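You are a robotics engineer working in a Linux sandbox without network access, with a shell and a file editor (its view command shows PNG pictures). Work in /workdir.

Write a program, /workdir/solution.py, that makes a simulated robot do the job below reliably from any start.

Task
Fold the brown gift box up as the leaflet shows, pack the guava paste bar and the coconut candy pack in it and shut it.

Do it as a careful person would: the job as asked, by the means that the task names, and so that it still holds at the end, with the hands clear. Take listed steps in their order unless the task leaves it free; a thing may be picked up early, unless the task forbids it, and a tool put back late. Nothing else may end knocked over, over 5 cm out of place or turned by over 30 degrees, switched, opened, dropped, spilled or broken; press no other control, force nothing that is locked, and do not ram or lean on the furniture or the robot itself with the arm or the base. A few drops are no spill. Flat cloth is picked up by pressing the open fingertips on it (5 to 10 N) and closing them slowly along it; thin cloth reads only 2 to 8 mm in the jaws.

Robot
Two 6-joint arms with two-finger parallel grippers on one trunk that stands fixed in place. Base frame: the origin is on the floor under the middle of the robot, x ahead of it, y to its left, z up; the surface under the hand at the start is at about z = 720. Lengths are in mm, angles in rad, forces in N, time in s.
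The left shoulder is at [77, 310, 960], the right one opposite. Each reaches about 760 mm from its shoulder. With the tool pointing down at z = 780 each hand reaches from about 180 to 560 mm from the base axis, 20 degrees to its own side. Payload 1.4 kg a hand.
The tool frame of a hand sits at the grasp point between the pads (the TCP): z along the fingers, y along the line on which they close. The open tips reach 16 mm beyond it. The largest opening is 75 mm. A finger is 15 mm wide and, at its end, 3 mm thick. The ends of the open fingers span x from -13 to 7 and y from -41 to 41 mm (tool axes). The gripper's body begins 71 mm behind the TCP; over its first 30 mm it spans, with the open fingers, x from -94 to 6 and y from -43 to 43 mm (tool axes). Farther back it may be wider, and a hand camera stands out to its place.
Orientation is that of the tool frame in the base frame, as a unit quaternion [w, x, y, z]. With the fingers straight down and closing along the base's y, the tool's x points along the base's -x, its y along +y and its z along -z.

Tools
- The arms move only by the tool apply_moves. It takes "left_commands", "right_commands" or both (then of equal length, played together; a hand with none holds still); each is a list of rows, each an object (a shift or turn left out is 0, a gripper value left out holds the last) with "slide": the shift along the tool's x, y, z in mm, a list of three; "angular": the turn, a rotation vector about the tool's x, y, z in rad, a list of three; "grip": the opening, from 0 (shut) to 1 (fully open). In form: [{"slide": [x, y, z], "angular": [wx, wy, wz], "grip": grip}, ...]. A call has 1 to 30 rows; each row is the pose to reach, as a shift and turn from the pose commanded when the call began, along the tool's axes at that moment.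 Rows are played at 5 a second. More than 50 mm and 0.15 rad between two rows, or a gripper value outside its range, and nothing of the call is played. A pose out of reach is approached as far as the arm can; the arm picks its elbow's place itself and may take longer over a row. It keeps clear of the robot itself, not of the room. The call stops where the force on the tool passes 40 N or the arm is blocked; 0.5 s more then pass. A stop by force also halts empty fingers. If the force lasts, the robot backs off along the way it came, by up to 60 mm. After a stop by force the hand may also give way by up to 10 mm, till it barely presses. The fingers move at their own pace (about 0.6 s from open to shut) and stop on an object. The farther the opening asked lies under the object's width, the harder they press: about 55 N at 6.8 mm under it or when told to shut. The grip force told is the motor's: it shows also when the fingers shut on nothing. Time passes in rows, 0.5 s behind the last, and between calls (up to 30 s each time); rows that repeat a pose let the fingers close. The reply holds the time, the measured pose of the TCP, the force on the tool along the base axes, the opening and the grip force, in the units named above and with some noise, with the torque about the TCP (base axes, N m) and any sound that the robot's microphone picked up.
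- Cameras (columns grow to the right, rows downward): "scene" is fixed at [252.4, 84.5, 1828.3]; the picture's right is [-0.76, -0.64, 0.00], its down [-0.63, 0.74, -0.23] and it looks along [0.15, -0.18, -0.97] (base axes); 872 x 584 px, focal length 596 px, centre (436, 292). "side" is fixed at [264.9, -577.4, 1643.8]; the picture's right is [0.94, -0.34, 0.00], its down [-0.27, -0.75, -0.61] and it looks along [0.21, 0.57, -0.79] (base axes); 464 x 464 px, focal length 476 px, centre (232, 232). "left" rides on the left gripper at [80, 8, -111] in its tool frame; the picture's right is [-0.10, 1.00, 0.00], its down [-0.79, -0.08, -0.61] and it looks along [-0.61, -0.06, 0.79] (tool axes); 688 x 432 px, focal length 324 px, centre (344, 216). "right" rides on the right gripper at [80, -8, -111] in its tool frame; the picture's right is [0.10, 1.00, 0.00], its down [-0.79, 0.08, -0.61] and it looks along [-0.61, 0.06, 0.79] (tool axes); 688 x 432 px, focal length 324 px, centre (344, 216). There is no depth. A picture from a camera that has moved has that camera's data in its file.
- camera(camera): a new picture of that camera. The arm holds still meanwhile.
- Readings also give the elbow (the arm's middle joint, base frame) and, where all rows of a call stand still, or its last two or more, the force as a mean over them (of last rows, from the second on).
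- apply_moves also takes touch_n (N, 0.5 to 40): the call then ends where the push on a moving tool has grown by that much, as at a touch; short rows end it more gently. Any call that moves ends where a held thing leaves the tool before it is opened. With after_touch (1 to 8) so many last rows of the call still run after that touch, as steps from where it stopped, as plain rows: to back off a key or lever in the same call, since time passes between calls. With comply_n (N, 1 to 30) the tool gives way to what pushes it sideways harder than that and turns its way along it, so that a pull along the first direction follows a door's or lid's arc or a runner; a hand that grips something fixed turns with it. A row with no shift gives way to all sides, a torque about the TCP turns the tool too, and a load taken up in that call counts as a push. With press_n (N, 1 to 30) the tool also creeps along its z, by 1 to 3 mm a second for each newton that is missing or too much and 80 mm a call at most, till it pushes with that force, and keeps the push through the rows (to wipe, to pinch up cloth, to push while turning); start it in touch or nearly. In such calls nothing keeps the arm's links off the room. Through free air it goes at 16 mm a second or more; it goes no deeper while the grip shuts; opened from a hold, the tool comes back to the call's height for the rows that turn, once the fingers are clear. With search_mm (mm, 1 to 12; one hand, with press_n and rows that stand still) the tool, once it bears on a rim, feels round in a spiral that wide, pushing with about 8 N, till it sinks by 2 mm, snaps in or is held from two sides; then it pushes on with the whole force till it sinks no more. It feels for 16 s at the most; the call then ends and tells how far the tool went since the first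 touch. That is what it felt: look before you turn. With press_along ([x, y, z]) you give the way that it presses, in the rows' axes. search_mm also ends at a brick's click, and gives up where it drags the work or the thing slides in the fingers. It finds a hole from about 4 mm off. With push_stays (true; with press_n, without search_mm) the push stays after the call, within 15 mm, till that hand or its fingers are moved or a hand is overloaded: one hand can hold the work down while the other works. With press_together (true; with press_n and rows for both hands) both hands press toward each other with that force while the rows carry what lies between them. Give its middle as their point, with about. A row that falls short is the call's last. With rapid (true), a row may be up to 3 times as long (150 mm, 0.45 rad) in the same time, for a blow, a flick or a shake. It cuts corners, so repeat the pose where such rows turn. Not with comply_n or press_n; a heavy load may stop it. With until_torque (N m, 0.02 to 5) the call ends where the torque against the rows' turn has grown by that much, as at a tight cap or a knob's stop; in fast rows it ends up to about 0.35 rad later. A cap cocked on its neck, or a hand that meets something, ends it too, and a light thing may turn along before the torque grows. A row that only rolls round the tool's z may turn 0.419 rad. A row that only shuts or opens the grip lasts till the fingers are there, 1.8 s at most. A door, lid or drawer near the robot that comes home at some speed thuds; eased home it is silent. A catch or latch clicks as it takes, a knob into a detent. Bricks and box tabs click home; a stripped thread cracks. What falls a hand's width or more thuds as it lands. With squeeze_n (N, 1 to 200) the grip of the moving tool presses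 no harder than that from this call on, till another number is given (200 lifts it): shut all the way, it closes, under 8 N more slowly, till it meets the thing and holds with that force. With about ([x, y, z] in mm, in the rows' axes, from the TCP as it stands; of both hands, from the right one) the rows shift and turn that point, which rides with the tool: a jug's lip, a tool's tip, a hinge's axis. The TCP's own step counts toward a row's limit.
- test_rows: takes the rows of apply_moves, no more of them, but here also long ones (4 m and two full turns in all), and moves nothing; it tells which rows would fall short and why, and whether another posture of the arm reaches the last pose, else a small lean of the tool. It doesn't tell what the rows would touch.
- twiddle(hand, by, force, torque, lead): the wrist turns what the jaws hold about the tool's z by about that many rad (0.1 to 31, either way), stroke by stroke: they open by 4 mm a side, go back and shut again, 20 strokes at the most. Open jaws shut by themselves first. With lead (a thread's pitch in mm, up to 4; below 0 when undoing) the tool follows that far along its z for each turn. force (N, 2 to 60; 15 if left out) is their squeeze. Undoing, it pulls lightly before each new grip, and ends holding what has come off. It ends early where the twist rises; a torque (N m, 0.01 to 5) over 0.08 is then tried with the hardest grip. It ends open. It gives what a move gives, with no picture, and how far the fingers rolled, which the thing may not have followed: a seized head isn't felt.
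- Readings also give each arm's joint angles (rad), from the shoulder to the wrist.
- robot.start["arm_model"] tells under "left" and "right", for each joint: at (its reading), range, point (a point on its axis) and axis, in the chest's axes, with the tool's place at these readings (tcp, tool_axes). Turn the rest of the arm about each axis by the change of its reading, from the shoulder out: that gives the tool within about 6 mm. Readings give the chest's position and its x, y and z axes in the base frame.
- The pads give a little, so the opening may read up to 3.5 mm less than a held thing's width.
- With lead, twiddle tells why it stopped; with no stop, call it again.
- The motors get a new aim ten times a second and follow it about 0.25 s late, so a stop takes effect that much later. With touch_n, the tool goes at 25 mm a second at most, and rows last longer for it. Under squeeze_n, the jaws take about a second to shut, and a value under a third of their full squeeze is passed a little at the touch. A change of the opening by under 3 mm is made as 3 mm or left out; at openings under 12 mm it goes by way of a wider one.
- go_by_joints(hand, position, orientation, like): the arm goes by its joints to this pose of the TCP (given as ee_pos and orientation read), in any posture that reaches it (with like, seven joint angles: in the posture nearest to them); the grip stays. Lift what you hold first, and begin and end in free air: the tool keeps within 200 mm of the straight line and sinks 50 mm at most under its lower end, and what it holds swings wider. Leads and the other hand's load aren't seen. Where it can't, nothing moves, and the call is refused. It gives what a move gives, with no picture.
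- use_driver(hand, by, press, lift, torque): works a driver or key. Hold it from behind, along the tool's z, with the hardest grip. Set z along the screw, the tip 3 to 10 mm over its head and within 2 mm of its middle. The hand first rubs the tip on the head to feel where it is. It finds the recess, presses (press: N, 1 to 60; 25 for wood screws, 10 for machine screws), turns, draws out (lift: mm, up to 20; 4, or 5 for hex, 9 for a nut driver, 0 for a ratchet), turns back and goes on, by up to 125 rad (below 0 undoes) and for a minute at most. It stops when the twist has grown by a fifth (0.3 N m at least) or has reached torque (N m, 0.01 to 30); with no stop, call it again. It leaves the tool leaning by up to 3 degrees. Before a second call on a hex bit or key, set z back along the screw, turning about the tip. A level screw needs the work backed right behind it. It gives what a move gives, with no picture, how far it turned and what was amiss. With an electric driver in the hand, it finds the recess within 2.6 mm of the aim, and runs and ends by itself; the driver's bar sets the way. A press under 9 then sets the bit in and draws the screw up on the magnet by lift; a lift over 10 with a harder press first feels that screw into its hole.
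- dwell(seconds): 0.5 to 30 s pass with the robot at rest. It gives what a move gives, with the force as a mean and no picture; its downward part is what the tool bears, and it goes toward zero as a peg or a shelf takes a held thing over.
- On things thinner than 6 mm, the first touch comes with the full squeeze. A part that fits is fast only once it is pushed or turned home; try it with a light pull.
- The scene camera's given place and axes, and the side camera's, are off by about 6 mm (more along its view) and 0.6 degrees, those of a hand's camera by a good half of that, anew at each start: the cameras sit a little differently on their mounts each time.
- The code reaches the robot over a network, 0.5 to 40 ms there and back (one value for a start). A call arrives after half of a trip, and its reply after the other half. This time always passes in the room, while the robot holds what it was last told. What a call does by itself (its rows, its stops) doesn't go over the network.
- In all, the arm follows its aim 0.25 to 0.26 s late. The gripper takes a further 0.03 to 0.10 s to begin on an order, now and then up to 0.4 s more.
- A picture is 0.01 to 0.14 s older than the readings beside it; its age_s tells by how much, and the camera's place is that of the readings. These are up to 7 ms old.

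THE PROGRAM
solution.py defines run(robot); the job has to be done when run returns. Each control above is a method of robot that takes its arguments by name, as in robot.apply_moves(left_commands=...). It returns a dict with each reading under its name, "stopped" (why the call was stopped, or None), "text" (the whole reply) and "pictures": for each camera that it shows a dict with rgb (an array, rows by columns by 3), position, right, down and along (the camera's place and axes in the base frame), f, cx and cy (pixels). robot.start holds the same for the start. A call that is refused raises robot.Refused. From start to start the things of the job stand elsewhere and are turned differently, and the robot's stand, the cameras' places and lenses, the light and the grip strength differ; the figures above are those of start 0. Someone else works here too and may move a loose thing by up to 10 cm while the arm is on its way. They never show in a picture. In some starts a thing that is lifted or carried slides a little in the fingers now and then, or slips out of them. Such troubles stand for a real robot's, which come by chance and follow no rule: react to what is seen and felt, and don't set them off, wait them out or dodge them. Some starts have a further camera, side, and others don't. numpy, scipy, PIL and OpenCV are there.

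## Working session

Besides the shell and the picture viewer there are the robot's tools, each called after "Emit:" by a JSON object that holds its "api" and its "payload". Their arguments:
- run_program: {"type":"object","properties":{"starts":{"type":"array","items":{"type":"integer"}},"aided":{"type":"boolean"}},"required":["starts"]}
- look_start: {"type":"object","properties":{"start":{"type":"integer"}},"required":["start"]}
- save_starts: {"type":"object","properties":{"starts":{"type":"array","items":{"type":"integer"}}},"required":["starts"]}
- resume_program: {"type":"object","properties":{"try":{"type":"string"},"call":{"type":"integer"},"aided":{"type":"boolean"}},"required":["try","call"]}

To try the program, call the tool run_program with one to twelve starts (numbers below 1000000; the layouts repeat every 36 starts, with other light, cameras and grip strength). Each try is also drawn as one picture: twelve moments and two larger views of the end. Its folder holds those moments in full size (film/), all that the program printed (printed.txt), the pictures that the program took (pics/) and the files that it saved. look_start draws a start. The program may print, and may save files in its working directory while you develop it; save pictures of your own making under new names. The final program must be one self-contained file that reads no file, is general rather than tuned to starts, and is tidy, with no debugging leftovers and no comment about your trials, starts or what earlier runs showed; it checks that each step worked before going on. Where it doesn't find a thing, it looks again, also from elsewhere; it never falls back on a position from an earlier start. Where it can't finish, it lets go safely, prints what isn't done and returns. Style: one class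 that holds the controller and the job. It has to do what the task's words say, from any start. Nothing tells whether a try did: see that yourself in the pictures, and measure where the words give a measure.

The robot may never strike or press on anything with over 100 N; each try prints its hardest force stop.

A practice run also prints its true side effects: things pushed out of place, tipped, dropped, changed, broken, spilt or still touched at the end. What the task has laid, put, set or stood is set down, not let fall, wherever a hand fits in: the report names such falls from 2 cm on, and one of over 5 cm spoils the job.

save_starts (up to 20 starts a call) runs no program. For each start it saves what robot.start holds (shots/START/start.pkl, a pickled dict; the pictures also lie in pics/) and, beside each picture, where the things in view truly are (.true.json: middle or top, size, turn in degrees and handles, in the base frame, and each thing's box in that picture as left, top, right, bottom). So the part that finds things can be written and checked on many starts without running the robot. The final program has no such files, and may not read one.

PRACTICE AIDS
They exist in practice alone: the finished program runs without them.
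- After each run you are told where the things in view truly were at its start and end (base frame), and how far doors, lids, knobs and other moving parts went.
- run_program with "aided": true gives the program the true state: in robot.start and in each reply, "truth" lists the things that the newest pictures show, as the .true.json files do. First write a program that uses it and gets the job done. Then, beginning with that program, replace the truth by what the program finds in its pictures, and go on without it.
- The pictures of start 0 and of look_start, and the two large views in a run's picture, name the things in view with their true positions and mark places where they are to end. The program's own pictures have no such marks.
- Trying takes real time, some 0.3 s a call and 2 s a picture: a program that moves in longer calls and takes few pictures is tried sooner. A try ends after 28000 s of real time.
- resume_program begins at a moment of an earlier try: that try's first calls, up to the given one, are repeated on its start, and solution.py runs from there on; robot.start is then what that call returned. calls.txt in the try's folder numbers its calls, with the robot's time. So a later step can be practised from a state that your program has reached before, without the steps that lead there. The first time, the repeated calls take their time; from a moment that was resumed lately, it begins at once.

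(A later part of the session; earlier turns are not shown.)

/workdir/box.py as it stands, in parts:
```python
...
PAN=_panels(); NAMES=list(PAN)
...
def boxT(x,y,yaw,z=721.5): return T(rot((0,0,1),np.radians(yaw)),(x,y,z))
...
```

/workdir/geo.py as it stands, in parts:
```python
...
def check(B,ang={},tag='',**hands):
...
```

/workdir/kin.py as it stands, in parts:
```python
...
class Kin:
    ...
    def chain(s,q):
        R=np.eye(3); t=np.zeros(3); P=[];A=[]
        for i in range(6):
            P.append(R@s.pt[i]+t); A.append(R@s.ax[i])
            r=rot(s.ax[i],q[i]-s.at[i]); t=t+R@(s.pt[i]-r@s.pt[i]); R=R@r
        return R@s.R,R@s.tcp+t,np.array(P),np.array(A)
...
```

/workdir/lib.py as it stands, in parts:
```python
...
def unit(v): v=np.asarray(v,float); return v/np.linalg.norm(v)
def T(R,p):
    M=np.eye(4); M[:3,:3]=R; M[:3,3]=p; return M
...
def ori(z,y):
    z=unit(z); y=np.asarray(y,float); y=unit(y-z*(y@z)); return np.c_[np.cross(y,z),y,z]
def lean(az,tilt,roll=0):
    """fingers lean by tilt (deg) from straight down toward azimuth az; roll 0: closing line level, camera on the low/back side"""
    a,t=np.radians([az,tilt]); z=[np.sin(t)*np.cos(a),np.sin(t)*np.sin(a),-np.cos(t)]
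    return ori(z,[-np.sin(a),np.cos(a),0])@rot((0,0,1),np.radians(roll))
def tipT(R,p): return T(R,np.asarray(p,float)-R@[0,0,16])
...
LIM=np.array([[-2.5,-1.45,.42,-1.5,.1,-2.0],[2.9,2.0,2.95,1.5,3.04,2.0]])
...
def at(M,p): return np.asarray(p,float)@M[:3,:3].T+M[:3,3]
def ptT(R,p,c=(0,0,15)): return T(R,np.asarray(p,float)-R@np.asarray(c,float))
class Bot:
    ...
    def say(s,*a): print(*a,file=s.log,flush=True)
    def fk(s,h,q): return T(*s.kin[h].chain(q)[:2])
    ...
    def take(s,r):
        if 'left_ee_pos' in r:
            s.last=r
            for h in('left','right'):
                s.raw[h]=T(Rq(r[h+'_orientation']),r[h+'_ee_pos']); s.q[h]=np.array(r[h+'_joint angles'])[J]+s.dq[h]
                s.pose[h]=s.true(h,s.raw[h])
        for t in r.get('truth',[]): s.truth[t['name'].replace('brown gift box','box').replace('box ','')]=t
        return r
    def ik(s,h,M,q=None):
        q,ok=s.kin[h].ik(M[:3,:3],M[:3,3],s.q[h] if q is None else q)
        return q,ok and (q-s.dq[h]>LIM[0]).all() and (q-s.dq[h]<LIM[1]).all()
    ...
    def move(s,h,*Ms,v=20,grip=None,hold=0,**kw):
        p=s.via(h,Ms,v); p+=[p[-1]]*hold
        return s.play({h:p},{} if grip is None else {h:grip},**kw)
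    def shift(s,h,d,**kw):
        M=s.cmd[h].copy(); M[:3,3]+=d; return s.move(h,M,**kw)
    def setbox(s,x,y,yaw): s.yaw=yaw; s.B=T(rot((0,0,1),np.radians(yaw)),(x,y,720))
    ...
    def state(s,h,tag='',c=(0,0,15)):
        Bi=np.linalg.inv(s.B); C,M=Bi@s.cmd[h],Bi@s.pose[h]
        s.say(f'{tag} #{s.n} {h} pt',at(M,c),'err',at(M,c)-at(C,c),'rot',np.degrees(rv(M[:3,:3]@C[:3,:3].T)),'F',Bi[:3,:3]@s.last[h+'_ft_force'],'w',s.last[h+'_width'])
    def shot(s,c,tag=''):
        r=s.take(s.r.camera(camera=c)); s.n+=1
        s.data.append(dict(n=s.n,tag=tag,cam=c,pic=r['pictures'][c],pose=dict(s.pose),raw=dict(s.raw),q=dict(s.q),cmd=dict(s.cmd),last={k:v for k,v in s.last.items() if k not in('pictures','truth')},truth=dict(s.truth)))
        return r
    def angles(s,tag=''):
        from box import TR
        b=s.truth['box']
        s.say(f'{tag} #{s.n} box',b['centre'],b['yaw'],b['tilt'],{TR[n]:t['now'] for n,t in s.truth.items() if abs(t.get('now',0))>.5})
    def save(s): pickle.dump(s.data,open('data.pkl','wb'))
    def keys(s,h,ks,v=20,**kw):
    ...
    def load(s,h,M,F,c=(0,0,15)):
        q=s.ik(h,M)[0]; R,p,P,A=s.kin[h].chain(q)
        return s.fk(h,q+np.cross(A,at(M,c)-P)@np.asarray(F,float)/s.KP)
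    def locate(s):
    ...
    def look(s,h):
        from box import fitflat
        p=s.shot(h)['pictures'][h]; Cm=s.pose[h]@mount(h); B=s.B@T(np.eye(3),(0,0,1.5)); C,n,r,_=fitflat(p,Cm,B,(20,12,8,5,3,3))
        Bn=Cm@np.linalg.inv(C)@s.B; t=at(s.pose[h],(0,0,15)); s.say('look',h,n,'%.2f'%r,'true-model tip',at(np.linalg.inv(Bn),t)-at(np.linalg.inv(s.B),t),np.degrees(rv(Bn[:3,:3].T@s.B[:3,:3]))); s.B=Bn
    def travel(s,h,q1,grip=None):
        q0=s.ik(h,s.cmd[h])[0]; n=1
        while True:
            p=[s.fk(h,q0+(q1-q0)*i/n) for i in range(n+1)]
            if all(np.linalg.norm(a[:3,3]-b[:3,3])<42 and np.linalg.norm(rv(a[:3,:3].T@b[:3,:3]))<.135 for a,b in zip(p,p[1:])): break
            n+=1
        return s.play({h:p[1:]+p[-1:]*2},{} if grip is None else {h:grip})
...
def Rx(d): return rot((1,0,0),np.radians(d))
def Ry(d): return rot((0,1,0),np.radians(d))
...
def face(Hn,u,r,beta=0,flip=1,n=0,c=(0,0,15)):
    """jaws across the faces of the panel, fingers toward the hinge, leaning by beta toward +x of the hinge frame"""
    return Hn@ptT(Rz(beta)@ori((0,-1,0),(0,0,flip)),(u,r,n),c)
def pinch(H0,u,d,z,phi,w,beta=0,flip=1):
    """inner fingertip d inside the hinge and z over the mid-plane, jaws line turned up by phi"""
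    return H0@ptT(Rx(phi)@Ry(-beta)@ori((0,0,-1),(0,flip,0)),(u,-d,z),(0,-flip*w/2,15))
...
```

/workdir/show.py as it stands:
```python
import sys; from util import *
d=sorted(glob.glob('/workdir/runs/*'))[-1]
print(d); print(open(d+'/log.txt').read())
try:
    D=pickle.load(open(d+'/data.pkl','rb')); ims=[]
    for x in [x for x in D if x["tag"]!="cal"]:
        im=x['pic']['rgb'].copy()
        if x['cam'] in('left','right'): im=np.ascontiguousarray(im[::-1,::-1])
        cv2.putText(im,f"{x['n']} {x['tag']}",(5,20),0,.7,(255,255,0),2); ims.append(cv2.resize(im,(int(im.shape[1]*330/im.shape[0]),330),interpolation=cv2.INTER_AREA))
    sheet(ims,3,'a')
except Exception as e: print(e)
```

```bash
cd /workdir; mkdir -p ck; tail -5 runs/023_start15/calls.txt | cut -c1-200; cat >> lib.py <<'E'
def _mark(s,name):
    import os
    s.say(f'== mark {name} call {s.n}'); pickle.dump({k:getattr(s,k) for k in('cmd','rcmd','B','ang','w','n','truth','q')},open(f'/workdir/ck/{name}.pkl','wb'))
def _restore(s,name):
    for k,v in pickle.load(open(f'/workdir/ck/{name}.pkl','rb')).items(): setattr(s,k,v)
def _dwell(s,t): s.take(s.r.dwell(seconds=t)); s.n+=1
def _st(s,h,t=''): s.state(h,t); s.angles('     ')
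Bot.mark,Bot.restore,Bot.dwell,Bot.st=_mark,_restore,_dwell,_st
def stages(robot,fns,first=None,last=None):
    b=Bot(robot); names=[f.__name__ for f in fns]; i=names.index(first)+1 if first else 0
    if first: b.restore(first)
    try:
        for f in fns[i:names.index(last)+1 if last else None]: f(b); b.mark(f.__name__)
    except SystemExit: pass
    finally: b.save()
E
cat > t.py <<'E'
from geo import *
for c in((380,20),(400,0)):
  B=boxT(*c,180); B0=boxT(*c,180,720); print(c)
  P=lambda p,az,t,r=0: B0@ptT(lean(az,t,r),p)
  for r in(90,-90):
    check(B,{'front':80},f'rock grip {r}',left=(P((0,-59,42),90,10,r),10))
    check(B,{'front':80},f'hold {r}',left=(P((0,-12,3),90,24,r),0))
    for p,a in(((0,300,25),0),((0,143,115),50),((0,82,42),55),((0,20,40),128)):
        check(B,{'front':80,'back':a},f'push {r} {p}',right=(P(p,-90,63,r),0))
  check(B,{'front':80,'back':128},'both',right=(P((0,20,40),-90,55,-90),0),left=(P((0,-12,3),90,24,90),0))
E
python t.py
```

```text
42 154.4 s apply_moves
43 155.9 s apply_moves
44 161.4 s dwell
45 191.9 s dwell
46 191.9 s camera
(380, 20)
rock grip 90 | left lim -0.53 j5 [ 330.  115. 1014.] low 105 near front:-1
hold 90 | left lim -0.49 j5 [321. 116. 960.] low 52 near front:-6,fearR:-4
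push 90 (0, 300, 25) | right lim 0.36 j5 [ 464. -457.  888.] low 21 near 
push 90 (0, 143, 115) | right lim 0.37 j5 [ 418. -285.  991.] low 111 near 
push 90 (0, 82, 42) | right lim 0.41 j5 [ 397. -229.  913.] low 38 near back:-1,lid:-2,wingL:-2
push 90 (0, 20, 40) | right lim 0.49 j5 [ 384. -177.  903.] low 36 near back:-0
rock grip -90 | left lim 0.85 j5 [ 419.  113. 1014.] low 105 near front:-1
hold -90 | left lim 1.10 j5 [411. 113. 961.] low 52 near front:-6,fearL:-4
push -90 (0, 300, 25) | right lim -0.30 j5 [ 380. -464.  882.] low 21 near 
push -90 (0, 143, 115) | right lim -1.02 j5 [ 328. -285.  991.] low 111 near 
push -90 (0, 82, 42) | right lim -0.59 j5 [ 303. -233.  910.] low 38 near back:-1,lid:-2,wingR:-2
push -90 (0, 20, 40) | right lim -0.31 j5 [ 292. -183.  898.] low 36 near back:-0
both | right lim -0.38 j5 [ 299. -169.  925.] low 48 near back:0 | left lim -0.49 j5 [321. 116. 960.] low 52 near front:-6,lid:-14,tuck:-28,fearR:-4,wingR:-6 | gap 35
(400, 0)
rock grip 90 | left lim -0.52 j5 [ 350.   95. 1014.] low 105 near front:-1
hold 90 | left lim -0.47 j5 [341.  97. 960.] low 52 near front:-6,fearR:-4
push 90 (0, 300, 25) | right lim 0.22 j5 [ 485. -479.  886.] low 21 near 
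push 90 (0, 143, 115) | right lim 0.37 j5 [ 446. -305.  991.] low 111 near 
push 90 (0, 82, 42) | right lim 0.39 j5 [ 424. -246.  915.] low 38 near back:-1,lid:-2,wingL:-2
push 90 (0, 20, 40) | right lim 0.45 j5 [ 409. -192.  906.] low 36 near back:-0
rock grip -90 | left lim 0.78 j5 [ 439.   93. 1014.] low 105 near front:-1
hold -90 | left lim 1.07 j5 [430.  93. 961.] low 52 near front:-6,fearL:-4
push -90 (0, 300, 25) | right lim -0.26 j5 [ 400. -486.  881.] low 21 near 
push -90 (0, 143, 115) | right lim -1.11 j5 [ 358. -305.  991.] low 111 near 
push -90 (0, 82, 42) | right lim -0.74 j5 [ 331. -248.  914.] low 38 near back:-1,lid:-2,wingR:-2
push -90 (0, 20, 40) | right lim -0.42 j5 [ 315. -198.  902.] low 36 near back:-0
both | right lim -0.48 j5 [ 322. -184.  928.] low 48 near back:0 | left lim -0.47 j5 [341.  97. 960.] low 52 near front:-6,lid:-14,tuck:-28,fearR:-4,wingR:-6 | gap 35
```

```bash
cd /workdir; cat > ops.py <<'E'
from lib import *
def pinchlift(b,h,n,u,flip,r=62.5,look=True,top=56):
    H=b.H(n,0)
    def Q(z,phi,w=75,F=0,share=0,d=10,g=None): return b.load(h,pinch(b.H(n,0),u,d,z,phi,w,-flip*0+3*flip+max(phi-15,0)*.4*flip*SIDE,flip),(0,0,-F),(0,flip*(-w/2+share*w),15)),g or w
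    SIDE=1
    b.move(h,Q(60,-3)[0],Q(20,-3)[0],grip=1,v=30,hold=2)
    if look: b.look(h)
    b.keys(h,[Q(10,-2.5),(*Q(1,-2.5),4)],v=5); b.keys(h,[(*Q(1,-2.5,F=16,share=.25),5)])
    b.keys(h,[Q(1,-2.5,w,16,.25,d=min(10,w-60)) for w in(72,69,66,63,60,57,57)])
    b.keys(h,[(*Q(1+3*np.sin(np.radians(p)),p,58,21,0,d=-3,g=57),2) for p in(0,8,15,21,27,35,42,50,56)]); b.angles('peak')
    b.dwell(3)
    b.keys(h,[(b.cmd[h],75,3)])
    b.move(h,Q(2,56,d=3)[0],Q(6,50,d=9)[0],Q(6,0,d=9)[0],v=15); b.angles('free')
def G(b,h,n,u,flip,th,phi,a=21,F=0,sq=0,r=62.5):
    m=np.radians(90-th+phi); w=min(a*np.tan(m)+3/np.cos(m),72); H=b.H(n,0); t=np.radians(th)
    M=H@ptT(Rx(phi)@Ry(-3*flip)@ori((0,0,-1),(0,flip,0)),(u,r*np.cos(t)+1.5*np.sin(t),r*np.sin(t)-1.5*np.cos(t)),(0,flip*w/2,15-a))
    return b.load(h,M,(0,0,-F)),(0 if sq else w)
E
cat > solution.py <<'E'
import sys; sys.path.insert(0,'/workdir')
from ops import *
def front(b):
    b.move('left',tipT(lean(-90,30),(400,330,900)),v=40)
    b.shot('scene','cal'); b.locate()
    pinchlift(b,'right','front',-30,1)
    g=lambda *a,**k:G(b,'right','front',-30,1,*a,**k)
    b.locate(); cur=b.ang['front']
    b.keys('right',[(*g(t,0,F=6*min(1,(t-cur)/20)),2) for t in np.r_[np.arange(cur,85,8.)]]); b.st('right','mid')
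    b.keys('right',[(*g(90,0,F=4,sq=1),6)]); b.st('right','grip')
    b.setbox(385,10,180); b.keys('right',[g(90,0,sq=1)],v=12); b.st('right','carried')
    b.keys('right',[g(t,t-90,F=8,sq=1) for t in np.linspace(90,137,10)]); b.dwell(6); b.st('right','top')
    b.keys('right',[g(t,t-90,F=2,sq=1) for t in np.linspace(137,86,8)])
    b.keys('right',[(b.cmd['right'],60,4)]); b.shift('right',(0,0,70)); b.angles('rel')
    b.move('right',b.P((0,330,110),-90,50,90),grip=0,v=35); b.w['right']=0
    b.shot('scene','front'); b.locate()
def back(b):
    P=b.P; th=b.ang['front']
    def F(r,t): return face(b.H('front',t),0,r,0,flip)
    flip=max((1,-1),key=lambda f:(face(b.H('front',th),0,42,0,f)[:3,:3].T@P((0,0,0),90,10,-90)[:3,:3]).trace())
    b.keys('left',[(F(130,th),50)],v=35); b.keys('left',[(F(42,th),50),(F(42,th),0,6)],v=12); b.st('left','grip')
    b.keys('left',[(F(42,th-24),0)],v=5); b.st('left','rock')
    b.move('right',P((0,300,28),-90,63,90),P((0,200,28),-90,63,90),v=20); b.shot('left','under'); b.shot('scene')
    b.keys('left',[(F(42,th-12),0),(F(42,th-12),45,4),(F(90,th-6),45)],v=10); b.angles('let go')
    K=lambda z,f=0,y=-12:b.load('left',P((0,y,z),90,22,-90),(0,0,-f))
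    b.keys('left',[(K(85,0,-25),0),(K(55,0,-20),0,4),(K(15),0)],v=15); b.keys('left',[(K(3),0,3),(K(3,22),0,5)],v=6); b.st('left','hold'); b.shot('scene')
    for p in((0,175,80),(0,143,115),(0,105,78),(0,84,43)):
        b.move('right',P(p,-90,63,90),v=12); b.st('right','plough')
    def W(t,f):
        H=b.H('back',t); return b.load('right',T(P((0,0,0),-90,63-max(t-70,0)*.3,90)[:3,:3],(0,0,0))@np.eye(4) if 0 else ptT(P((0,0,0),-90,63-max(t-70,0)*.3,90)[:3,:3],at(H,(0,52,-3))),H[:3,2]*f)
    for ts in((60,70,80,90),(100,110,120),(125,130,133)):
        b.keys('right',[(W(t,9*(.34*t+9+(t>110)*15)/52),0,2) for t in ts]); b.st('right',str(ts[-1])); b.state('left')
    b.dwell(6); b.st('right','held'); b.shot('scene','held'); b.shot('right')
    b.keys('right',[(W(t,0),0) for t in(125,110,95,80,65)]+[(P((0,130,45),-90,63,90),0),(P((0,200,60),-90,55,90),0)],v=12); b.angles('rel')
    b.keys('left',[(K(3),0,2),(K(80,0,-25),0),(P((0,-100,130),90,25,-90),0)],v=15); b.shot('scene'); b.locate(); b.angles('free')
def run(robot): stages(robot,[front,back])
E
```

```text
(no output)
```

Emit:
{"api": "run_program", "payload": {"starts": [15], "aided": true}}

```text
start 15: the program ran to its end; ended at 110 s after 47 calls; force stops 0; side effects: none; picture: runs/024_start15/film.png
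truly, at the start (base frame, mm): brown gift box middle [361.0, -76.0, 721.0], turned -96.0 degrees; guava paste bar middle [310.0, 324.0, 730.0], turned -55.0 degrees; brown gift box inside top [365.0, -77.0, 723.0], turned -96.0 degrees; coconut candy pack middle [317.0, -425.0, 729.0], turned -29.0 degrees; brown gift box left wall top middle [378.0, 78.0, 721.0], turned to -0.0 degrees (shut 90.0, open 0.0); brown gift box left front ear middle [292.0, 40.0, 721.0], turned to -0.0 degrees (shut 90.0, open 0.0); brown gift box left inner wall middle [382.0, 111.0, 721.0], turned to -0.0 degrees (shut 90.0, open 0.0); brown gift box left outer wall middle [374.0, 43.0, 721.0], turned to -0.0 degrees (shut 90.0, open 0.0); brown gift box right outer wall middle [347.0, -195.0, 721.0], turned to -0.0 degrees (shut 90.0, open 0.0); brown gift box right wall top middle [343.0, -230.0, 721.0], turned to -0.0 degrees (shut 90.0, open 0.0); brown gift box right inner wall middle [340.0, -264.0, 721.0], turned to -0.0 degrees (shut 90.0, open 0.0); brown gift box left back ear middle [454.0, 22.0, 721.0], turned to 0.0 degrees (shut 90.0, open 0.0); brown gift box right front ear middle [268.0, -174.0, 721.0], turned to -0.0 degrees (shut 90.0, open 0.0); brown gift box right back ear middle [430.0, -192.0, 721.0], turned to 0.0 degrees (shut 90.0, open 0.0); brown gift box front wall middle [279.0, -67.0, 721.0], turned to 0.0 degrees (shut 90.0, open 0.0); brown gift box back wall middle [443.0, -85.0, 721.0], turned to -0.0 degrees (shut 90.0, open 0.0)
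truly, at the end (base frame, mm): brown gift box middle [386.0, 4.0, 721.0], turned -180.0 degrees; guava paste bar middle [310.0, 324.0, 730.0], turned -55.0 degrees; brown gift box inside top [386.0, 0.0, 723.0], turned -180.0 degrees; coconut candy pack middle [317.0, -425.0, 729.0], turned -29.0 degrees; brown gift box tuck flap middle [387.0, -238.0, 722.0], turned to 0.0 degrees (shut 90.0, open 0.0); brown gift box lid middle [386.0, -160.0, 722.0], turned to 0.1 degrees (shut 90.0, open 0.0); brown gift box front wall middle [386.0, 69.0, 750.0], turned to 64.8 degrees (shut 90.0, open 0.0); brown gift box right lid wing middle [286.0, -160.0, 722.0], turned to 0.1 degrees (shut 90.0, open 0.0); brown gift box left lid wing middle [486.0, -160.0, 722.0], turned to 0.4 degrees (shut 90.0, open 0.0); brown gift box back wall middle [386.0, -79.0, 721.0], turned to -0.0 degrees (shut 90.0, open 0.0); brown gift box right front ear middle [278.0, 69.0, 748.0], turned to -1.3 degrees (shut 90.0, open 0.0); brown gift box left front ear middle [493.0, 69.0, 748.0], turned to -1.3 degrees (shut 90.0, open 0.0); brown gift box right back ear middle [279.0, -78.0, 722.0], turned to 0.1 degrees (shut 90.0, open 0.0); brown gift box left back ear middle [494.0, -77.0, 722.0], turned to 0.6 degrees (shut 90.0, open 0.0); brown gift box right outer wall middle [266.0, 4.0, 722.0], turned to 0.0 degrees (shut 90.0, open 0.0); brown gift box left outer wall middle [506.0, 5.0, 722.0], turned to 0.5 degrees (shut 90.0, open 0.0)
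truly, parts that move: brown gift box left wall top turns from 90 (shut) to 0 (open) degrees: -0 at the start, -0 to -0 on the way, 0 at the end; brown gift box left front ear turns from 90 (shut) to 0 (open) degrees: -0 at the start, -2.1 to 0.1 on the way, -1.3 at the end; brown gift box left inner wall turns from 90 (shut) to 0 (open) degrees: -0 at the start, -0 to -0 on the way, -0 at the end; brown gift box left outer wall turns from 90 (shut) to 0 (open) degrees: -0 at the start, -0 to 0.6 on the way, 0.5 at the end; brown gift box right outer wall turns from 90 (shut) to 0 (open) degrees: -0 at the start, -0 to 0.1 on the way, 0 at the end; brown gift box right wall top turns from 90 (shut) to 0 (open) degrees: -0 at the start, -0 to -0 on the way, -0 at the end; brown gift box right inner wall turns from 90 (shut) to 0 (open) degrees: -0 at the start, -0 to -0 on the way, -0 at the end; brown gift box left back ear turns from 90 (shut) to 0 (open) degrees: 0 at the start, 0 to 0.6 on the way, 0.6 at the end
```

```bash
cd /workdir; python show.py
```

```text
/workdir/runs/024_start15
look right 88 0.21 true-model tip [ 2.2 -1.1 -0.8] [-0.6  0.9  0.2]
peak #8 box [362.0, -76.0, 721.0] -97.0 0 {'front': 54.9}
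free #11 box [361.0, -77.0, 722.0] -96.0 0 {'front': 27.4}
   !! ['stopped in row 8 (right hand): the held thing left the tool; the commanded pose is now the measured one']
   !! ['stopped in row 6 (right hand): the held thing left the tool; the commanded pose is now the measured one']
   !! ['stopped in row 4 (right hand): the held thing left the tool; the commanded pose is now the measured one']
mid #15 right pt [ 26.7 -58.5  36.9] err [-5.3  4.2  3.1] rot [0.9 1.2 0.1] F [ 0.3 -1.   0.7] w 6.2
      #15 box [362.0, -74.0, 721.0] -96.0 0 {'front': 80.5}
grip #16 right pt [ 26.7 -55.3  38.5] err [-4.2 -0.1  1.4] rot [-0.   0.8  0.2] F [ 2.2 -3.1  3. ] w 2.5
      #16 box [356.0, -73.0, 722.0] -95.0 1 {'front': 89.8, 'back': 0.7}
carried #17 right pt [ 28.3 -49.7  44.3] err [-0.6  1.8  1.3] rot [-0.2 -0.1  0.5] F [6.7 9.1 2.2] w 2.5
      #17 box [386.0, 8.0, 726.0] -179.0 3 {'front': 86.4, 'back': 2.9}
top #19 right pt [ 29.2 -18.9  25.1] err [-14.7 -22.1  30.2] rot [-6.1  2.8  0.8] F [-0.9 -0.7  6.3] w 2.5
      #19 box [385.0, 4.0, 721.0] 180.0 0 {'fearL': -2.1, 'fearR': -2.1, 'front': 136.2}
rel #22 box [385.0, 5.0, 722.0] -180.0 0 {'fearL': -1.3, 'outerL': 0.6, 'bearL': 0.6, 'fearR': -1.3, 'front': 79.7}
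== mark front call 24
grip #26 left pt [  1.  -57.5  44.5] err [1.  1.5 1.7] rot [ 0.2  0.1 -0.3] F [-0.7  0.   0.4] w 2.5
      #26 box [386.0, 5.0, 722.0] -180.0 0 {'fearL': -1.3, 'bearL': 0.6, 'fearR': -1.3, 'front': 78.7}
rock #27 left pt [  0.3 -73.4  38.5] err [0.3 1.8 2.3] rot [-0.5  0.4  0. ] F [ 0.4 -0.   1.6] w 2.5
      #27 box [386.0, 4.0, 722.0] -179.0 0 {'fearL': -1.3, 'bearL': 0.6, 'fearR': -1.3, 'front': 55.7}
let go #31 box [386.0, 4.0, 722.0] -180.0 0 {'fearL': -1.3, 'bearL': 0.6, 'fearR': -1.3, 'front': 64.8}
hold #33 left pt [  3.1 -15.7   0.2] err [-31.4  53.9  58. ] rot [12.9  3.4  0.5] F [-1.2  0.  20.4] w 0.0
      #33 box [386.0, 4.0, 721.0] -180.0 0 {'fearL': -1.3, 'bearL': 0.6, 'fearR': -1.3, 'front': 64.8}
plough #35 right pt [  2.4 176.2  74.5] err [ 2.4  1.2 -5.5] rot [ 0.3 -1.2  0.2] F [-2.8  2.  -0.8] w 0.0
      #35 box [386.0, 4.0, 721.0] -180.0 0 {'fearL': -1.3, 'bearL': 0.6, 'fearR': -1.3, 'front': 64.8}
plough #36 right pt [  1.8 144.3 109.8] err [ 1.8  1.3 -5.2] rot [ 0.2 -1.2 -0.3] F [-2.1  0.6  0.2] w 0.0
      #36 box [386.0, 4.0, 721.0] -180.0 0 {'fearL': -1.3, 'bearL': 0.6, 'fearR': -1.3, 'front': 64.8}
plough #37 right pt [  1.2 106.4  78.5] err [1.2 1.4 0.5] rot [ 0.1 -0.5 -0.1] F [0.3 0.8 1.2] w 0.0
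      #37 box [386.0, 4.0, 721.0] -180.0 0 {'fearL': -1.3, 'bearL': 0.6, 'fearR': -1.3, 'front': 64.8}
plough #38 right pt [ 1.4 86.  43.4] err [1.4 2.  0.4] rot [-0.1 -0.4 -0.1] F [-3.1 -0.3  0.5] w 0.0
      #38 box [386.0, 4.0, 721.0] -180.0 0 {'fearL': -1.3, 'bearL': 0.6, 'fearR': -1.3, 'front': 64.8}
90 #39 right pt [ 5.7 41.  61.5] err [ 3.   0.8 -3.5] rot [-0.2 -1.1 -0.2] F [-4.2  0.4 -3. ] w 0.0
      #39 box [386.0, 4.0, 721.0] -180.0 0 {'fearL': -1.3, 'bearL': 0.6, 'fearR': -1.3, 'front': 64.8}
 #39 left pt [  3.6 -15.1   0.1] err [-30.9  54.5  57.9] rot [13.1  3.4  0.2] F [ 0.4  0.9 21.3] w 0.0
120 #40 right pt [ 7.7 12.9 45.9] err [1.8 0.5 0.4] rot [-0.4 -0.6  0.1] F [1.2 0.8 1.7] w 0.0
      #40 box [386.0, 4.0, 721.0] -180.0 0 {'fearL': -1.3, 'bearL': 0.6, 'fearR': -1.3, 'front': 64.8}
 #40 left pt [  3.6 -15.    0.1] err [-30.9  54.6  57.9] rot [13.1  3.4  0.2] F [-1.   0.2 21.2] w 0.0
133 #41 right pt [11.  10.6 27.6] err [ 3.2  1.5 -0.7] rot [-0.4 -0.7 -0. ] F [0.9 0.3 1.6] w 0.0
      #41 box [386.0, 4.0, 721.0] -180.0 0 {'fearL': -1.3, 'bearL': 0.6, 'fearR': -1.3, 'front': 64.8}
 #41 left pt [  3.6 -15.    0.1] err [-30.9  54.6  57.9] rot [13.1  3.4  0.2] F [-0.2 -0.1 21.2] w 0.0
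held #42 right pt [10.9 10.5 27.6] err [ 3.1  1.4 -0.7] rot [-0.4 -0.7 -0. ] F [1.6 1.3 1.2] w 0.0
      #42 box [386.0, 4.0, 721.0] -180.0 0 {'fearL': -1.3, 'bearL': 0.6, 'fearR': -1.3, 'front': 64.8}
rel #45 box [386.0, 4.0, 721.0] -180.0 0 {'fearL': -1.3, 'bearL': 0.6, 'fearR': -1.3, 'front': 64.8}
free #47 box [386.0, 4.0, 721.0] -180.0 0 {'fearL': -1.3, 'bearL': 0.6, 'fearR': -1.3, 'front': 64.8}
== mark back call 47
```

```bash
cd /workdir; sed -n 22,26p runs/024_start15/calls.txt; cat >> lib.py <<'E'
def _sprung(s,h):
    return s.ik(h,s.cmd[h])[0]-s.ik(h,s.pose[h])[0]
def _force(s,h,c=(0,0,15)):
    q=s.ik(h,s.pose[h])[0]; R,p,P,A=s.kin[h].chain(q); Jm=np.cross(A,at(s.pose[h],c)-P); W=1/np.array([1,1,1,.15,.15,.15])
    return np.linalg.lstsq(Jm*W[:,None],s.sprung(h)*s.KP*W,rcond=None)[0]
def _track(s,h,ks,gain=1,fmax=25,v=12,**kw):
    """each key is played in its own call, shifted by the give of the joints seen so far"""
    for M,w,*n in ks:
        dq=s.sprung(h)*gain; dq*=min(1,fmax/(np.linalg.norm(s.force(h))+1e-6))
        r=s.keys(h,[(s.fk(h,s.ik(h,M)[0]+dq),w,*n)],v=v,**kw); s.aim[h]=M
    return r
def _ts(s,h,t='',c=(0,0,15)):
    Bi=np.linalg.inv(s.B); M=Bi@s.pose[h]; A=Bi@s.aim.get(h,s.cmd[h])
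    s.say(f'{t} #{s.n} {h} pt',at(M,c),'off aim',at(M,c)-at(A,c),'push',Bi[:3,:3]@s.force(h,c),'w',s.last[h+'_width']); s.angles('     ')
Bot.sprung,Bot.force,Bot.track,Bot.ts,Bot.aim=_sprung,_force,_track,_ts,{}
E
python - <<'E'
s=open('/workdir/solution.py').read()
s=s[:s.index('def back(b)')]+'''def back(b):
    P=b.P
    K=lambda z,f=0,y=-12:b.load('left',P((0,y,z),90,22,-90),(0,0,-f))
    b.keys('left',[(K(110,0,-50),0),(K(60,0,-30),0,3),(K(15,0,-15),0)],v=30); b.keys('left',[(K(3),0,3),(K(3,20),0,6)],v=8); b.ts('left','hold')
    sg=np.sign(lean(-90,10,90)[1,1]); c=(0,sg*30,15)
    E=lambda y,z,t,F=(0,0,0):(b.load('right',P((0,y,z),-90,t,90,c),b.B[:3,:3]@F,c),60)
    b.keys('right',[E(280,60,10),E(280,20,10)],v=25); b.keys('right',[E(280,0,10),(*E(280,0,10,(0,0,-3)),2)],v=5); b.ts('right','down',c)
    b.keys('right',[(*E(270,0,10,(0,-6,-2)),5)]); b.ts('right','push',c)
    b.keys('right',[E(269,10,12,(0,-4,0)),E(266,40,25,(0,-3,0))],v=5); b.ts('right','lift',c); b.shot('right','lift')
    b.keys('right',[E(260,50,62,(0,-1,0))],v=8); b.ts('right','tilt',c)
    b.keys('right',[E(225,55,62),E(195,100,62),E(165,125,62)],v=10); b.dwell(3); b.ts('right','high',c); b.shot('right','high')
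    b.keys('right',[E(215,80,62),E(290,50,62)],v=20); b.ts('right','out',c)
    b.keys('right',[(P((0,290,35),-90,63,90),0,4),(P((0,190,30),-90,63,90),0)]); b.shot('scene')
    for p in((0,170,80),(0,143,112),(0,105,78),(0,84,43)):
        b.track('right',[(P(p,-90,63,90),0)]); b.ts('right','plough')
    def W(t): return ptT(P((0,0,0),-90,63-max(t-70,0)*.3,90)[:3,:3],at(b.H('back',t),(0,52,-3)))
    for ts in((60,70,80,90),(100,110,120),(126,132,132)):
        b.track('right',[(W(t),0) for t in ts]); b.ts('right',str(ts[-1])); b.state('left')
    b.dwell(5); b.ts('right','held'); b.shot('scene','held'); b.shot('right')
    b.keys('right',[(W(t),0) for t in(125,110,95,80,65)]+[(P((0,130,45),-90,63,90),0),(P((0,200,60),-90,55,90),0)],v=12); b.angles('rel')
    b.keys('left',[(K(3),0,4),(K(60,0,-30),0),(P((0,-100,130),90,25,-90),0)],v=15); b.shot('scene'); b.locate(); b.angles('free')
def run(robot): stages(robot,[front,back],'front')
'''
open('/workdir/solution.py','w').write(s)
E
```

```text
22 57.2 s apply_moves
23 60.2 s apply_moves
24 60.2 s camera
25 64.2 s apply_moves
26 68.1 s apply_moves
```

Emit:
{"api": "resume_program", "payload": {"try": "024_start15", "call": 24, "aided": true}}

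```text
start 15: the program ran to its end; ended at 118 s after 34 calls; force stops 0; side effects: none; picture: runs/025_start15/film.png
truly, at the start (base frame, mm): brown gift box middle [361.0, -76.0, 721.0], turned -96.0 degrees; guava paste bar middle [310.0, 324.0, 730.0], turned -55.0 degrees; brown gift box inside top [365.0, -77.0, 723.0], turned -96.0 degrees; coconut candy pack middle [317.0, -425.0, 729.0], turned -29.0 degrees; brown gift box left wall top middle [378.0, 78.0, 721.0], turned to -0.0 degrees (shut 90.0, open 0.0); brown gift box left front ear middle [292.0, 40.0, 721.0], turned to -0.0 degrees (shut 90.0, open 0.0); brown gift box left inner wall middle [382.0, 111.0, 721.0], turned to -0.0 degrees (shut 90.0, open 0.0); brown gift box left outer wall middle [374.0, 43.0, 721.0], turned to -0.0 degrees (shut 90.0, open 0.0); brown gift box right outer wall middle [347.0, -195.0, 721.0], turned to -0.0 degrees (shut 90.0, open 0.0); brown gift box right wall top middle [343.0, -230.0, 721.0], turned to -0.0 degrees (shut 90.0, open 0.0); brown gift box right inner wall middle [340.0, -264.0, 721.0], turned to -0.0 degrees (shut 90.0, open 0.0); brown gift box left back ear middle [454.0, 22.0, 721.0], turned to 0.0 degrees (shut 90.0, open 0.0); brown gift box right front ear middle [268.0, -174.0, 721.0], turned to -0.0 degrees (shut 90.0, open 0.0); brown gift box right back ear middle [430.0, -192.0, 721.0], turned to 0.0 degrees (shut 90.0, open 0.0); brown gift box front wall middle [279.0, -67.0, 721.0], turned to 0.0 degrees (shut 90.0, open 0.0); brown gift box back wall middle [443.0, -85.0, 721.0], turned to -0.0 degrees (shut 90.0, open 0.0)
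truly, at the end (base frame, mm): brown gift box middle [385.0, 5.0, 722.0], turned -180.0 degrees; guava paste bar middle [310.0, 324.0, 730.0], turned -55.0 degrees; brown gift box inside top [385.0, 1.0, 723.0], turned -180.0 degrees; coconut candy pack middle [317.0, -425.0, 729.0], turned -29.0 degrees; brown gift box tuck flap middle [387.0, -237.0, 722.0], turned to 1.1 degrees (shut 90.0, open 0.0); brown gift box lid middle [387.0, -160.0, 722.0], turned to -0.2 degrees (shut 90.0, open 0.0); brown gift box front wall middle [385.0, 64.0, 752.0], turned to 75.6 degrees (shut 90.0, open 0.0); brown gift box right lid wing middle [286.0, -160.0, 722.0], turned to 0.1 degrees (shut 90.0, open 0.0); brown gift box left lid wing middle [487.0, -159.0, 722.0], turned to 0.4 degrees (shut 90.0, open 0.0); brown gift box back wall middle [386.0, -78.0, 722.0], turned to 0.1 degrees (shut 90.0, open 0.0); brown gift box right front ear middle [277.0, 64.0, 750.0], turned to -1.3 degrees (shut 90.0, open 0.0); brown gift box left front ear middle [492.0, 65.0, 750.0], turned to -1.3 degrees (shut 90.0, open 0.0); brown gift box right back ear middle [278.0, -77.0, 722.0], turned to 0.1 degrees (shut 90.0, open 0.0); brown gift box left back ear middle [493.0, -76.0, 722.0], turned to 0.6 degrees (shut 90.0, open 0.0); brown gift box right outer wall middle [265.0, 4.0, 722.0], turned to 0.0 degrees (shut 90.0, open 0.0); brown gift box left outer wall middle [505.0, 6.0, 722.0], turned to 0.5 degrees (shut 90.0, open 0.0)
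truly, parts that move: brown gift box left wall top turns from 90 (shut) to 0 (open) degrees: -0 at the start, -0 to -0 on the way, -0 at the end; brown gift box left front ear turns from 90 (shut) to 0 (open) degrees: -0 at the start, -2.1 to 0.1 on the way, -1.3 at the end; brown gift box left inner wall turns from 90 (shut) to 0 (open) degrees: -0 at the start, -0 to -0 on the way, -0 at the end; brown gift box left outer wall turns from 90 (shut) to 0 (open) degrees: -0 at the start, -0 to 0.6 on the way, 0.5 at the end; brown gift box right outer wall turns from 90 (shut) to 0 (open) degrees: -0 at the start, -0 to 0.1 on the way, 0 at the end; brown gift box right wall top turns from 90 (shut) to 0 (open) degrees: -0 at the start, -0 to -0 on the way, -0 at the end; brown gift box right inner wall turns from 90 (shut) to 0 (open) degrees: -0 at the start, -0 to -0 on the way, -0 at the end; brown gift box left back ear turns from 90 (shut) to 0 (open) degrees: 0 at the start, 0 to 0.6 on the way, 0.6 at the end
```

```bash
cd /workdir; python show.py; d=$(ls -d runs/* | tail -1); head -3 $d/calls.txt; tail -2 $d/calls.txt
```

```text
/workdir/runs/025_start15
hold #26 left pt [  3.7 -14.3   0.4] off aim [-27.3  49.8  53.3] push [ -0.    0.2 -19.2] w 0.0
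      #26 box [385.0, 5.0, 721.0] -180.0 0 {'fearL': -1.3, 'outerL': 0.6, 'bearL': 0.6, 'fearR': -1.3, 'front': 75.9}
down #28 right pt [  2.4 280.6   0.8] off aim [1.  0.2 5.3] push [-0.2  0.  -3.6] w 60.2
      #28 box [385.0, 5.0, 721.0] -180.0 0 {'fearL': -1.3, 'outerL': 0.6, 'bearL': 0.6, 'fearR': -1.3, 'front': 75.9}
push #29 right pt [  1.2 266.4   1.3] off aim [ 1.5 24.8  2. ] push [-0.2 -4.8 -2.8] w 60.8
      #29 box [385.0, 5.0, 721.0] -180.0 0 {'fearL': -1.3, 'outerL': 0.6, 'bearL': 0.6, 'fearR': -1.3, 'front': 75.9}
lift #30 right pt [  2.7 265.4  35.8] off aim [ 1.2 12.9 -7.2] push [-0.3 -2.4  2.4] w 60.5
      #30 box [385.0, 5.0, 721.0] -180.0 0 {'fearL': -1.3, 'outerL': 0.6, 'bearL': 0.6, 'fearR': -1.3, 'front': 75.9, 'back': 5.1, 'lid': 4.8, 'tuck': 1.1}
tilt #32 right pt [  4.8 258.2  50.4] off aim [ 4.3  1.1 -1.3] push [-0.6 -0.3  0.3] w 60.5
      #32 box [386.0, 5.0, 721.0] -180.0 0 {'fearL': -1.3, 'bearL': 0.6, 'fearR': -1.3, 'front': 75.9, 'tuck': 1.1}
high #34 right pt [  1.7 166.7 120.4] off aim [ 1.7  1.7 -4.6] push [-0.8  0.1  0.6] w 60.5
      #34 box [386.0, 5.0, 721.0] -180.0 0 {'fearL': -1.3, 'bearL': 0.6, 'fearR': -1.3, 'front': 75.9, 'tuck': 1.1}
out #36 right pt [  2.6 289.4  48.8] off aim [ 2.6 -0.6 -1.2] push [-0.   0.7  0.7] w 60.5
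      #36 box [386.0, 5.0, 721.0] -180.0 0 {'fearL': -1.3, 'bearL': 0.6, 'fearR': -1.3, 'front': 75.9, 'tuck': 1.1}
plough #39 right pt [  0.  170.2  78.8] off aim [ 0.   0.2 -1.2] push [-0.4  0.5  0.7] w 0.0
      #39 box [386.0, 5.0, 721.0] -180.0 0 {'fearL': -1.3, 'bearL': 0.6, 'fearR': -1.3, 'front': 75.9, 'tuck': 1.1}
plough #40 right pt [  0.4 142.8 113.2] off aim [ 0.4 -0.2  1.2] push [-0.   0.5  0.7] w 0.0
      #40 box [386.0, 5.0, 721.0] -180.0 0 {'fearL': -1.3, 'bearL': 0.6, 'fearR': -1.3, 'front': 75.9, 'tuck': 1.1}
plough #41 right pt [ -1.2 104.2  82.6] off aim [-1.2 -0.8  4.6] push [-0.4 -0.8 -0.4] w 0.0
      #41 box [386.0, 5.0, 721.0] -180.0 0 {'fearL': -1.3, 'bearL': 0.6, 'fearR': -1.3, 'front': 75.9, 'tuck': 1.1}
plough #42 right pt [ 0.9 84.  42.5] off aim [ 0.9  0.  -0.5] push [ 0.3  0.2 -0.3] w 0.0
      #42 box [386.0, 5.0, 721.0] -180.0 0 {'fearL': -1.3, 'bearL': 0.6, 'fearR': -1.3, 'front': 75.9, 'tuck': 1.1}
90 #46 right pt [ 1.  54.8 52.9] off aim [ 1.   0.3 -0.6] push [-0.3  0.6  0.2] w 0.0
      #46 box [386.0, 5.0, 721.0] -180.0 0 {'fearL': -1.3, 'bearL': 0.6, 'fearR': -1.3, 'front': 75.9, 'tuck': 1.1}
 #46 left pt [  3.3 -14.6   0.5] err [-27.7  49.5  53.5] rot [11.7  3.2  0.2] F [-0.3  0.5 18.8] w 0.0
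120 #49 right pt [-0.9 27.8 49.4] off aim [-0.9 -0.3  1.4] push [-0.2  0.9  0.4] w 0.0
      #49 box [386.0, 5.0, 721.0] -180.0 0 {'fearL': -1.3, 'bearL': 0.6, 'fearR': -1.3, 'front': 75.8, 'tuck': 1.1}
 #49 left pt [  3.3 -14.6   0.5] err [-27.7  49.5  53.5] rot [11.7  3.2  0.2] F [-0.1  0.2 18.7] w 0.0
132 #52 right pt [ 0.7 18.9 42.5] off aim [0.7 0.  0.4] push [-0.3 -0.  -0.3] w 0.0
      #52 box [385.0, 5.0, 721.0] -180.0 0 {'fearL': -1.3, 'bearL': 0.6, 'fearR': -1.3, 'front': 75.8, 'tuck': 1.1}
 #52 left pt [  3.3 -14.6   0.5] err [-27.7  49.5  53.5] rot [11.7  3.2  0.2] F [ 0.2  0.1 18.4] w 0.0
held #53 right pt [ 0.6 18.9 42.5] off aim [ 0.6 -0.1  0.4] push [-0.3  0.  -0.3] w 0.0
      #53 box [385.0, 5.0, 721.0] -180.0 0 {'fearL': -1.3, 'bearL': 0.6, 'fearR': -1.3, 'front': 75.8, 'tuck': 1.1}
rel #56 box [385.0, 5.0, 721.0] -180.0 0 {'fearL': -1.3, 'bearL': 0.6, 'fearR': -1.3, 'front': 75.8, 'tuck': 1.1}
free #58 box [385.0, 5.0, 722.0] -180.0 0 {'fearL': -1.3, 'bearL': 0.6, 'fearR': -1.3, 'front': 75.6, 'tuck': 1.1}
== mark back call 58

1 4.2 s apply_moves
2 4.2 s camera
3 8.7 s apply_moves
57 118.1 s apply_moves
58 118.1 s camera
```

View /workdir/v/a.png

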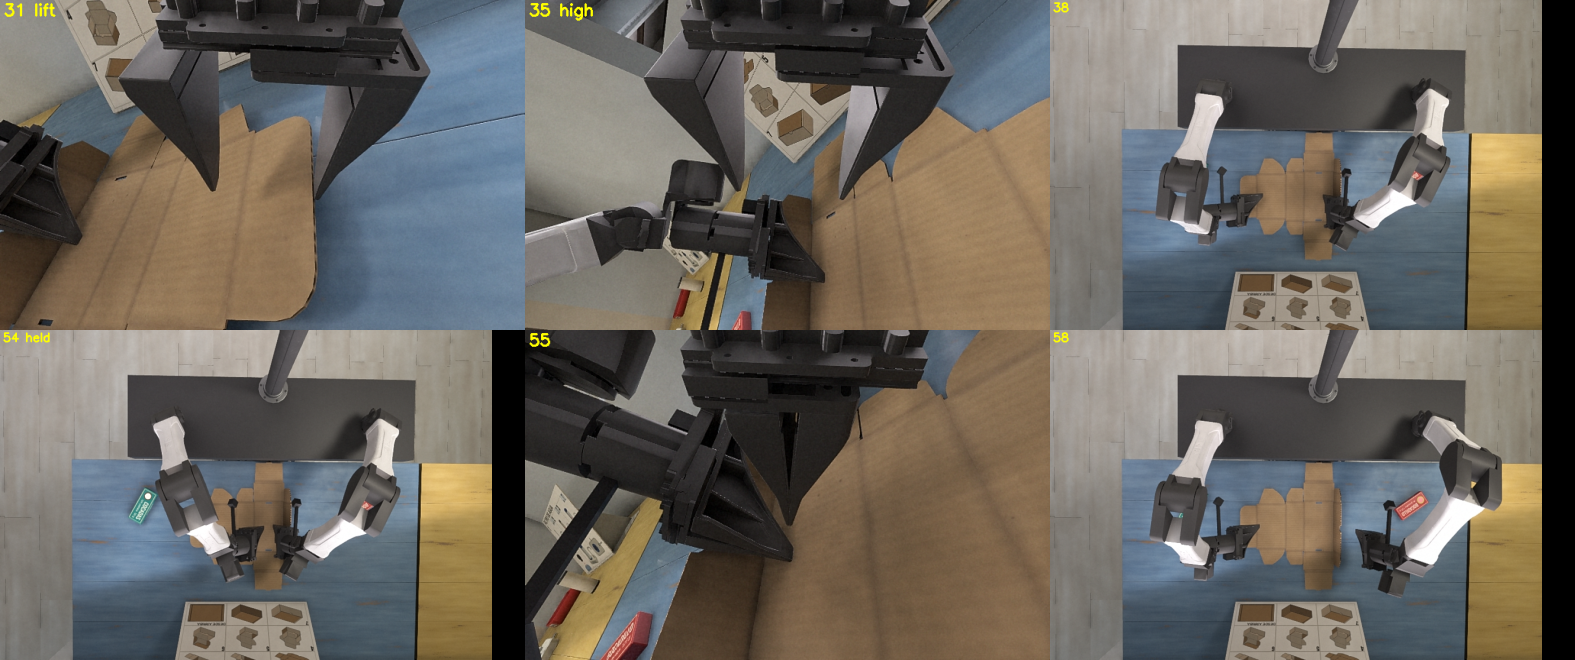

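```bash
cd /workdir; cat > ops.py <<'E'
from lib import *
from box import PAN,frames
def margin(b,h,M):
    best=-9
    for q0 in (b.q[h],[0,.8,1.2,.9,1.57,0],[0,.6,2,-.3,1.57,0]):
        q,ok=b.kin[h].ik(M[:3,:3],M[:3,3],q0); q=q-b.dq[h]
        if ok: best=max(best,min((q-LIM[0]).min(),(LIM[1]-q).min()))
    return best
def goto(b,h,M,w,up=0):
    q=max((b.ik(h,M,q0)[0] for q0 in (b.q[h],[0,.8,1.2,.9,1.57,0])),key=lambda q:min((q-LIM[0]).min(),(LIM[1]-q).min()))
    b.travel(h,q,w/75); b.w[h]=w
def drag(b,h,p,roll,target,F=14,w=70,tilt=0):
    B0=b.B.copy(); y0=b.yaw; d=(target[2]-y0+180)%360-180
    K=lambda z,f=0:(b.load(h,b.P((*p,z),roll,tilt,0),(0,0,-f)),w)
    goto(b,h,K(70)[0],w); b.keys(h,[K(15)],v=20); b.keys(h,[(*K(3),3),(*K(3,F),4)],v=6); b.ts(h,'pressed')
    ks=[]; prev=K(3)[0]
    for t in np.linspace(0,1,19)[1:]:
        b.setbox(*(B0[:2,3]+t*(np.array(target[:2])-B0[:2,3])),y0+t*d); M=K(3)[0]
        ks.append((b.load(h,M,np.r_[.3*F*unit(M[:2,3]-prev[:2,3]),-F]),w)); prev=M
    b.keys(h,ks,v=15); b.ts(h,'dragged'); b.keys(h,[(*K(3,F),2),(*K(3),4),K(80)],v=20)
def hold(b,h,p,az,tilt,roll,F=20,via=None):
    K=lambda d,f=0:(b.load(h,b.P(np.add(p,d),az,tilt,roll),(0,0,-f)),0)
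    up=-lean(az,tilt)[:,2]; up=up/up[2]
    if via is None: goto(b,h,K(up*70)[0],0)
    b.keys(h,[K(up*70),K(up*12)],v=20); b.keys(h,[(*K(0*up),3),(*K(0*up,F),6)],v=8); b.ts(h,'hold')
    return lambda:b.keys(h,[(*K(0*up),5),K(up*80)],v=20)
class Edge:
    """poses of the outer fingertip in the plane across a hinge"""
    def __init__(s,b,h,n,u):
        s.b,s.h,s.H,s.u=b,h,b.H(n,0),u
        s.flip=max((1,-1),key=lambda f:margin(b,h,s.H@ptT(Rx(-50)@ori((0,0,-1),(0,f,0)),(u,60,20))))
    def c(s,w): return (0,s.flip*w/2,15)
    def __call__(s,y,z,tilt,w,F=(0,0),*n):
        M=s.H@ptT(Rx(-tilt)@ori((0,0,-1),(0,s.flip,0)),(s.u,y,z),s.c(w))
        return (s.b.load(s.h,M,s.H[:3,:3]@[0,*F],s.c(w)),w,*n)
    def pol(s,r,th,tilt,w,Fr=0,Ft=0,n=0,rows=0):
        c,si=np.cos(np.radians(th)),np.sin(np.radians(th))
        return s(r*c+n*si,r*si-n*c,tilt,w,(-Fr*c-Ft*si,-Fr*si+Ft*c),rows)
E
cat > solution.py <<'E'
import sys; sys.path.insert(0,'/workdir')
from ops import *
def place(b):
    b.move('left',tipT(lean(-90,30),(400,330,900)),v=40)
    b.shot('scene','cal'); b.locate()
    drag(b,'right',(120,0),180,(385,10,180))
    b.move('right',tipT(lean(90,10,90),(385,-280,820)),v=30); b.shot('scene'); b.locate(); b.angles('placed')
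def back(b):
    P=b.P; h='right'
    free=hold(b,'left',(0,-8,3),90,48,-90)
    E=Edge(b,h,'back',0); R=220; c=E.c(60)
    b.keys(h,[E(R+9,60,10,60),E(R+9,20,10,60)],v=25); b.keys(h,[E(R+9,-1.5,10,60),E(R+9,-1.5,10,60,(0,-3),2)],v=5)
    b.keys(h,[E(R-2,-1.5,10,60,(-6,-2),5)]); b.ts(h,'push',c)
    b.keys(h,[E(R-3,8,15,60,(-4.5,0)),E(R-5,30,35,60,(-4,0))],v=5); b.ts(h,'lift',c)
    b.keys(h,[E(R-7,35,68,60,(-4,0))],v=8); b.ts(h,'tilt',c); b.shot(h,'tilt')
    b.keys(h,[E(175,55,65,60),E(145,100,62,60),E(115,125,62,60)],v=10); b.dwell(3); b.ts(h,'high',c); b.shot(h,'high')
    b.keys(h,[E(165,80,62,60),E(240,50,62,60)],v=20); b.ts(h,'out',c)
    b.keys(h,[E(240,35,63,0,(0,0),4),E(140,30,63,0)]); b.ts(h,'under')
    for p in((120,80),(92,112),(54,78),(33,43)):
        b.track(h,[E(*p,63,0)]); b.ts(h,'plough')
    W=lambda t:E.pol(52,t,63-max(t-70,0)*.3,0,n=3)
    for ts in((60,70,80,90),(100,110,120),(126,132,132)):
        b.track(h,[W(t) for t in ts]); b.ts(h,str(ts[-1])); b.state('left')
    b.dwell(5); b.ts(h,'held'); b.shot('scene','held'); b.shot(h)
    b.keys(h,[W(t) for t in(125,110,95,80,65)]+[E(80,45,63,0),E(150,60,55,0)],v=12); b.angles('rel')
    free(); b.shot('scene'); b.locate(); b.angles('free')
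def run(robot): stages(robot,[place,back])
E
```

```text
(no output)
```

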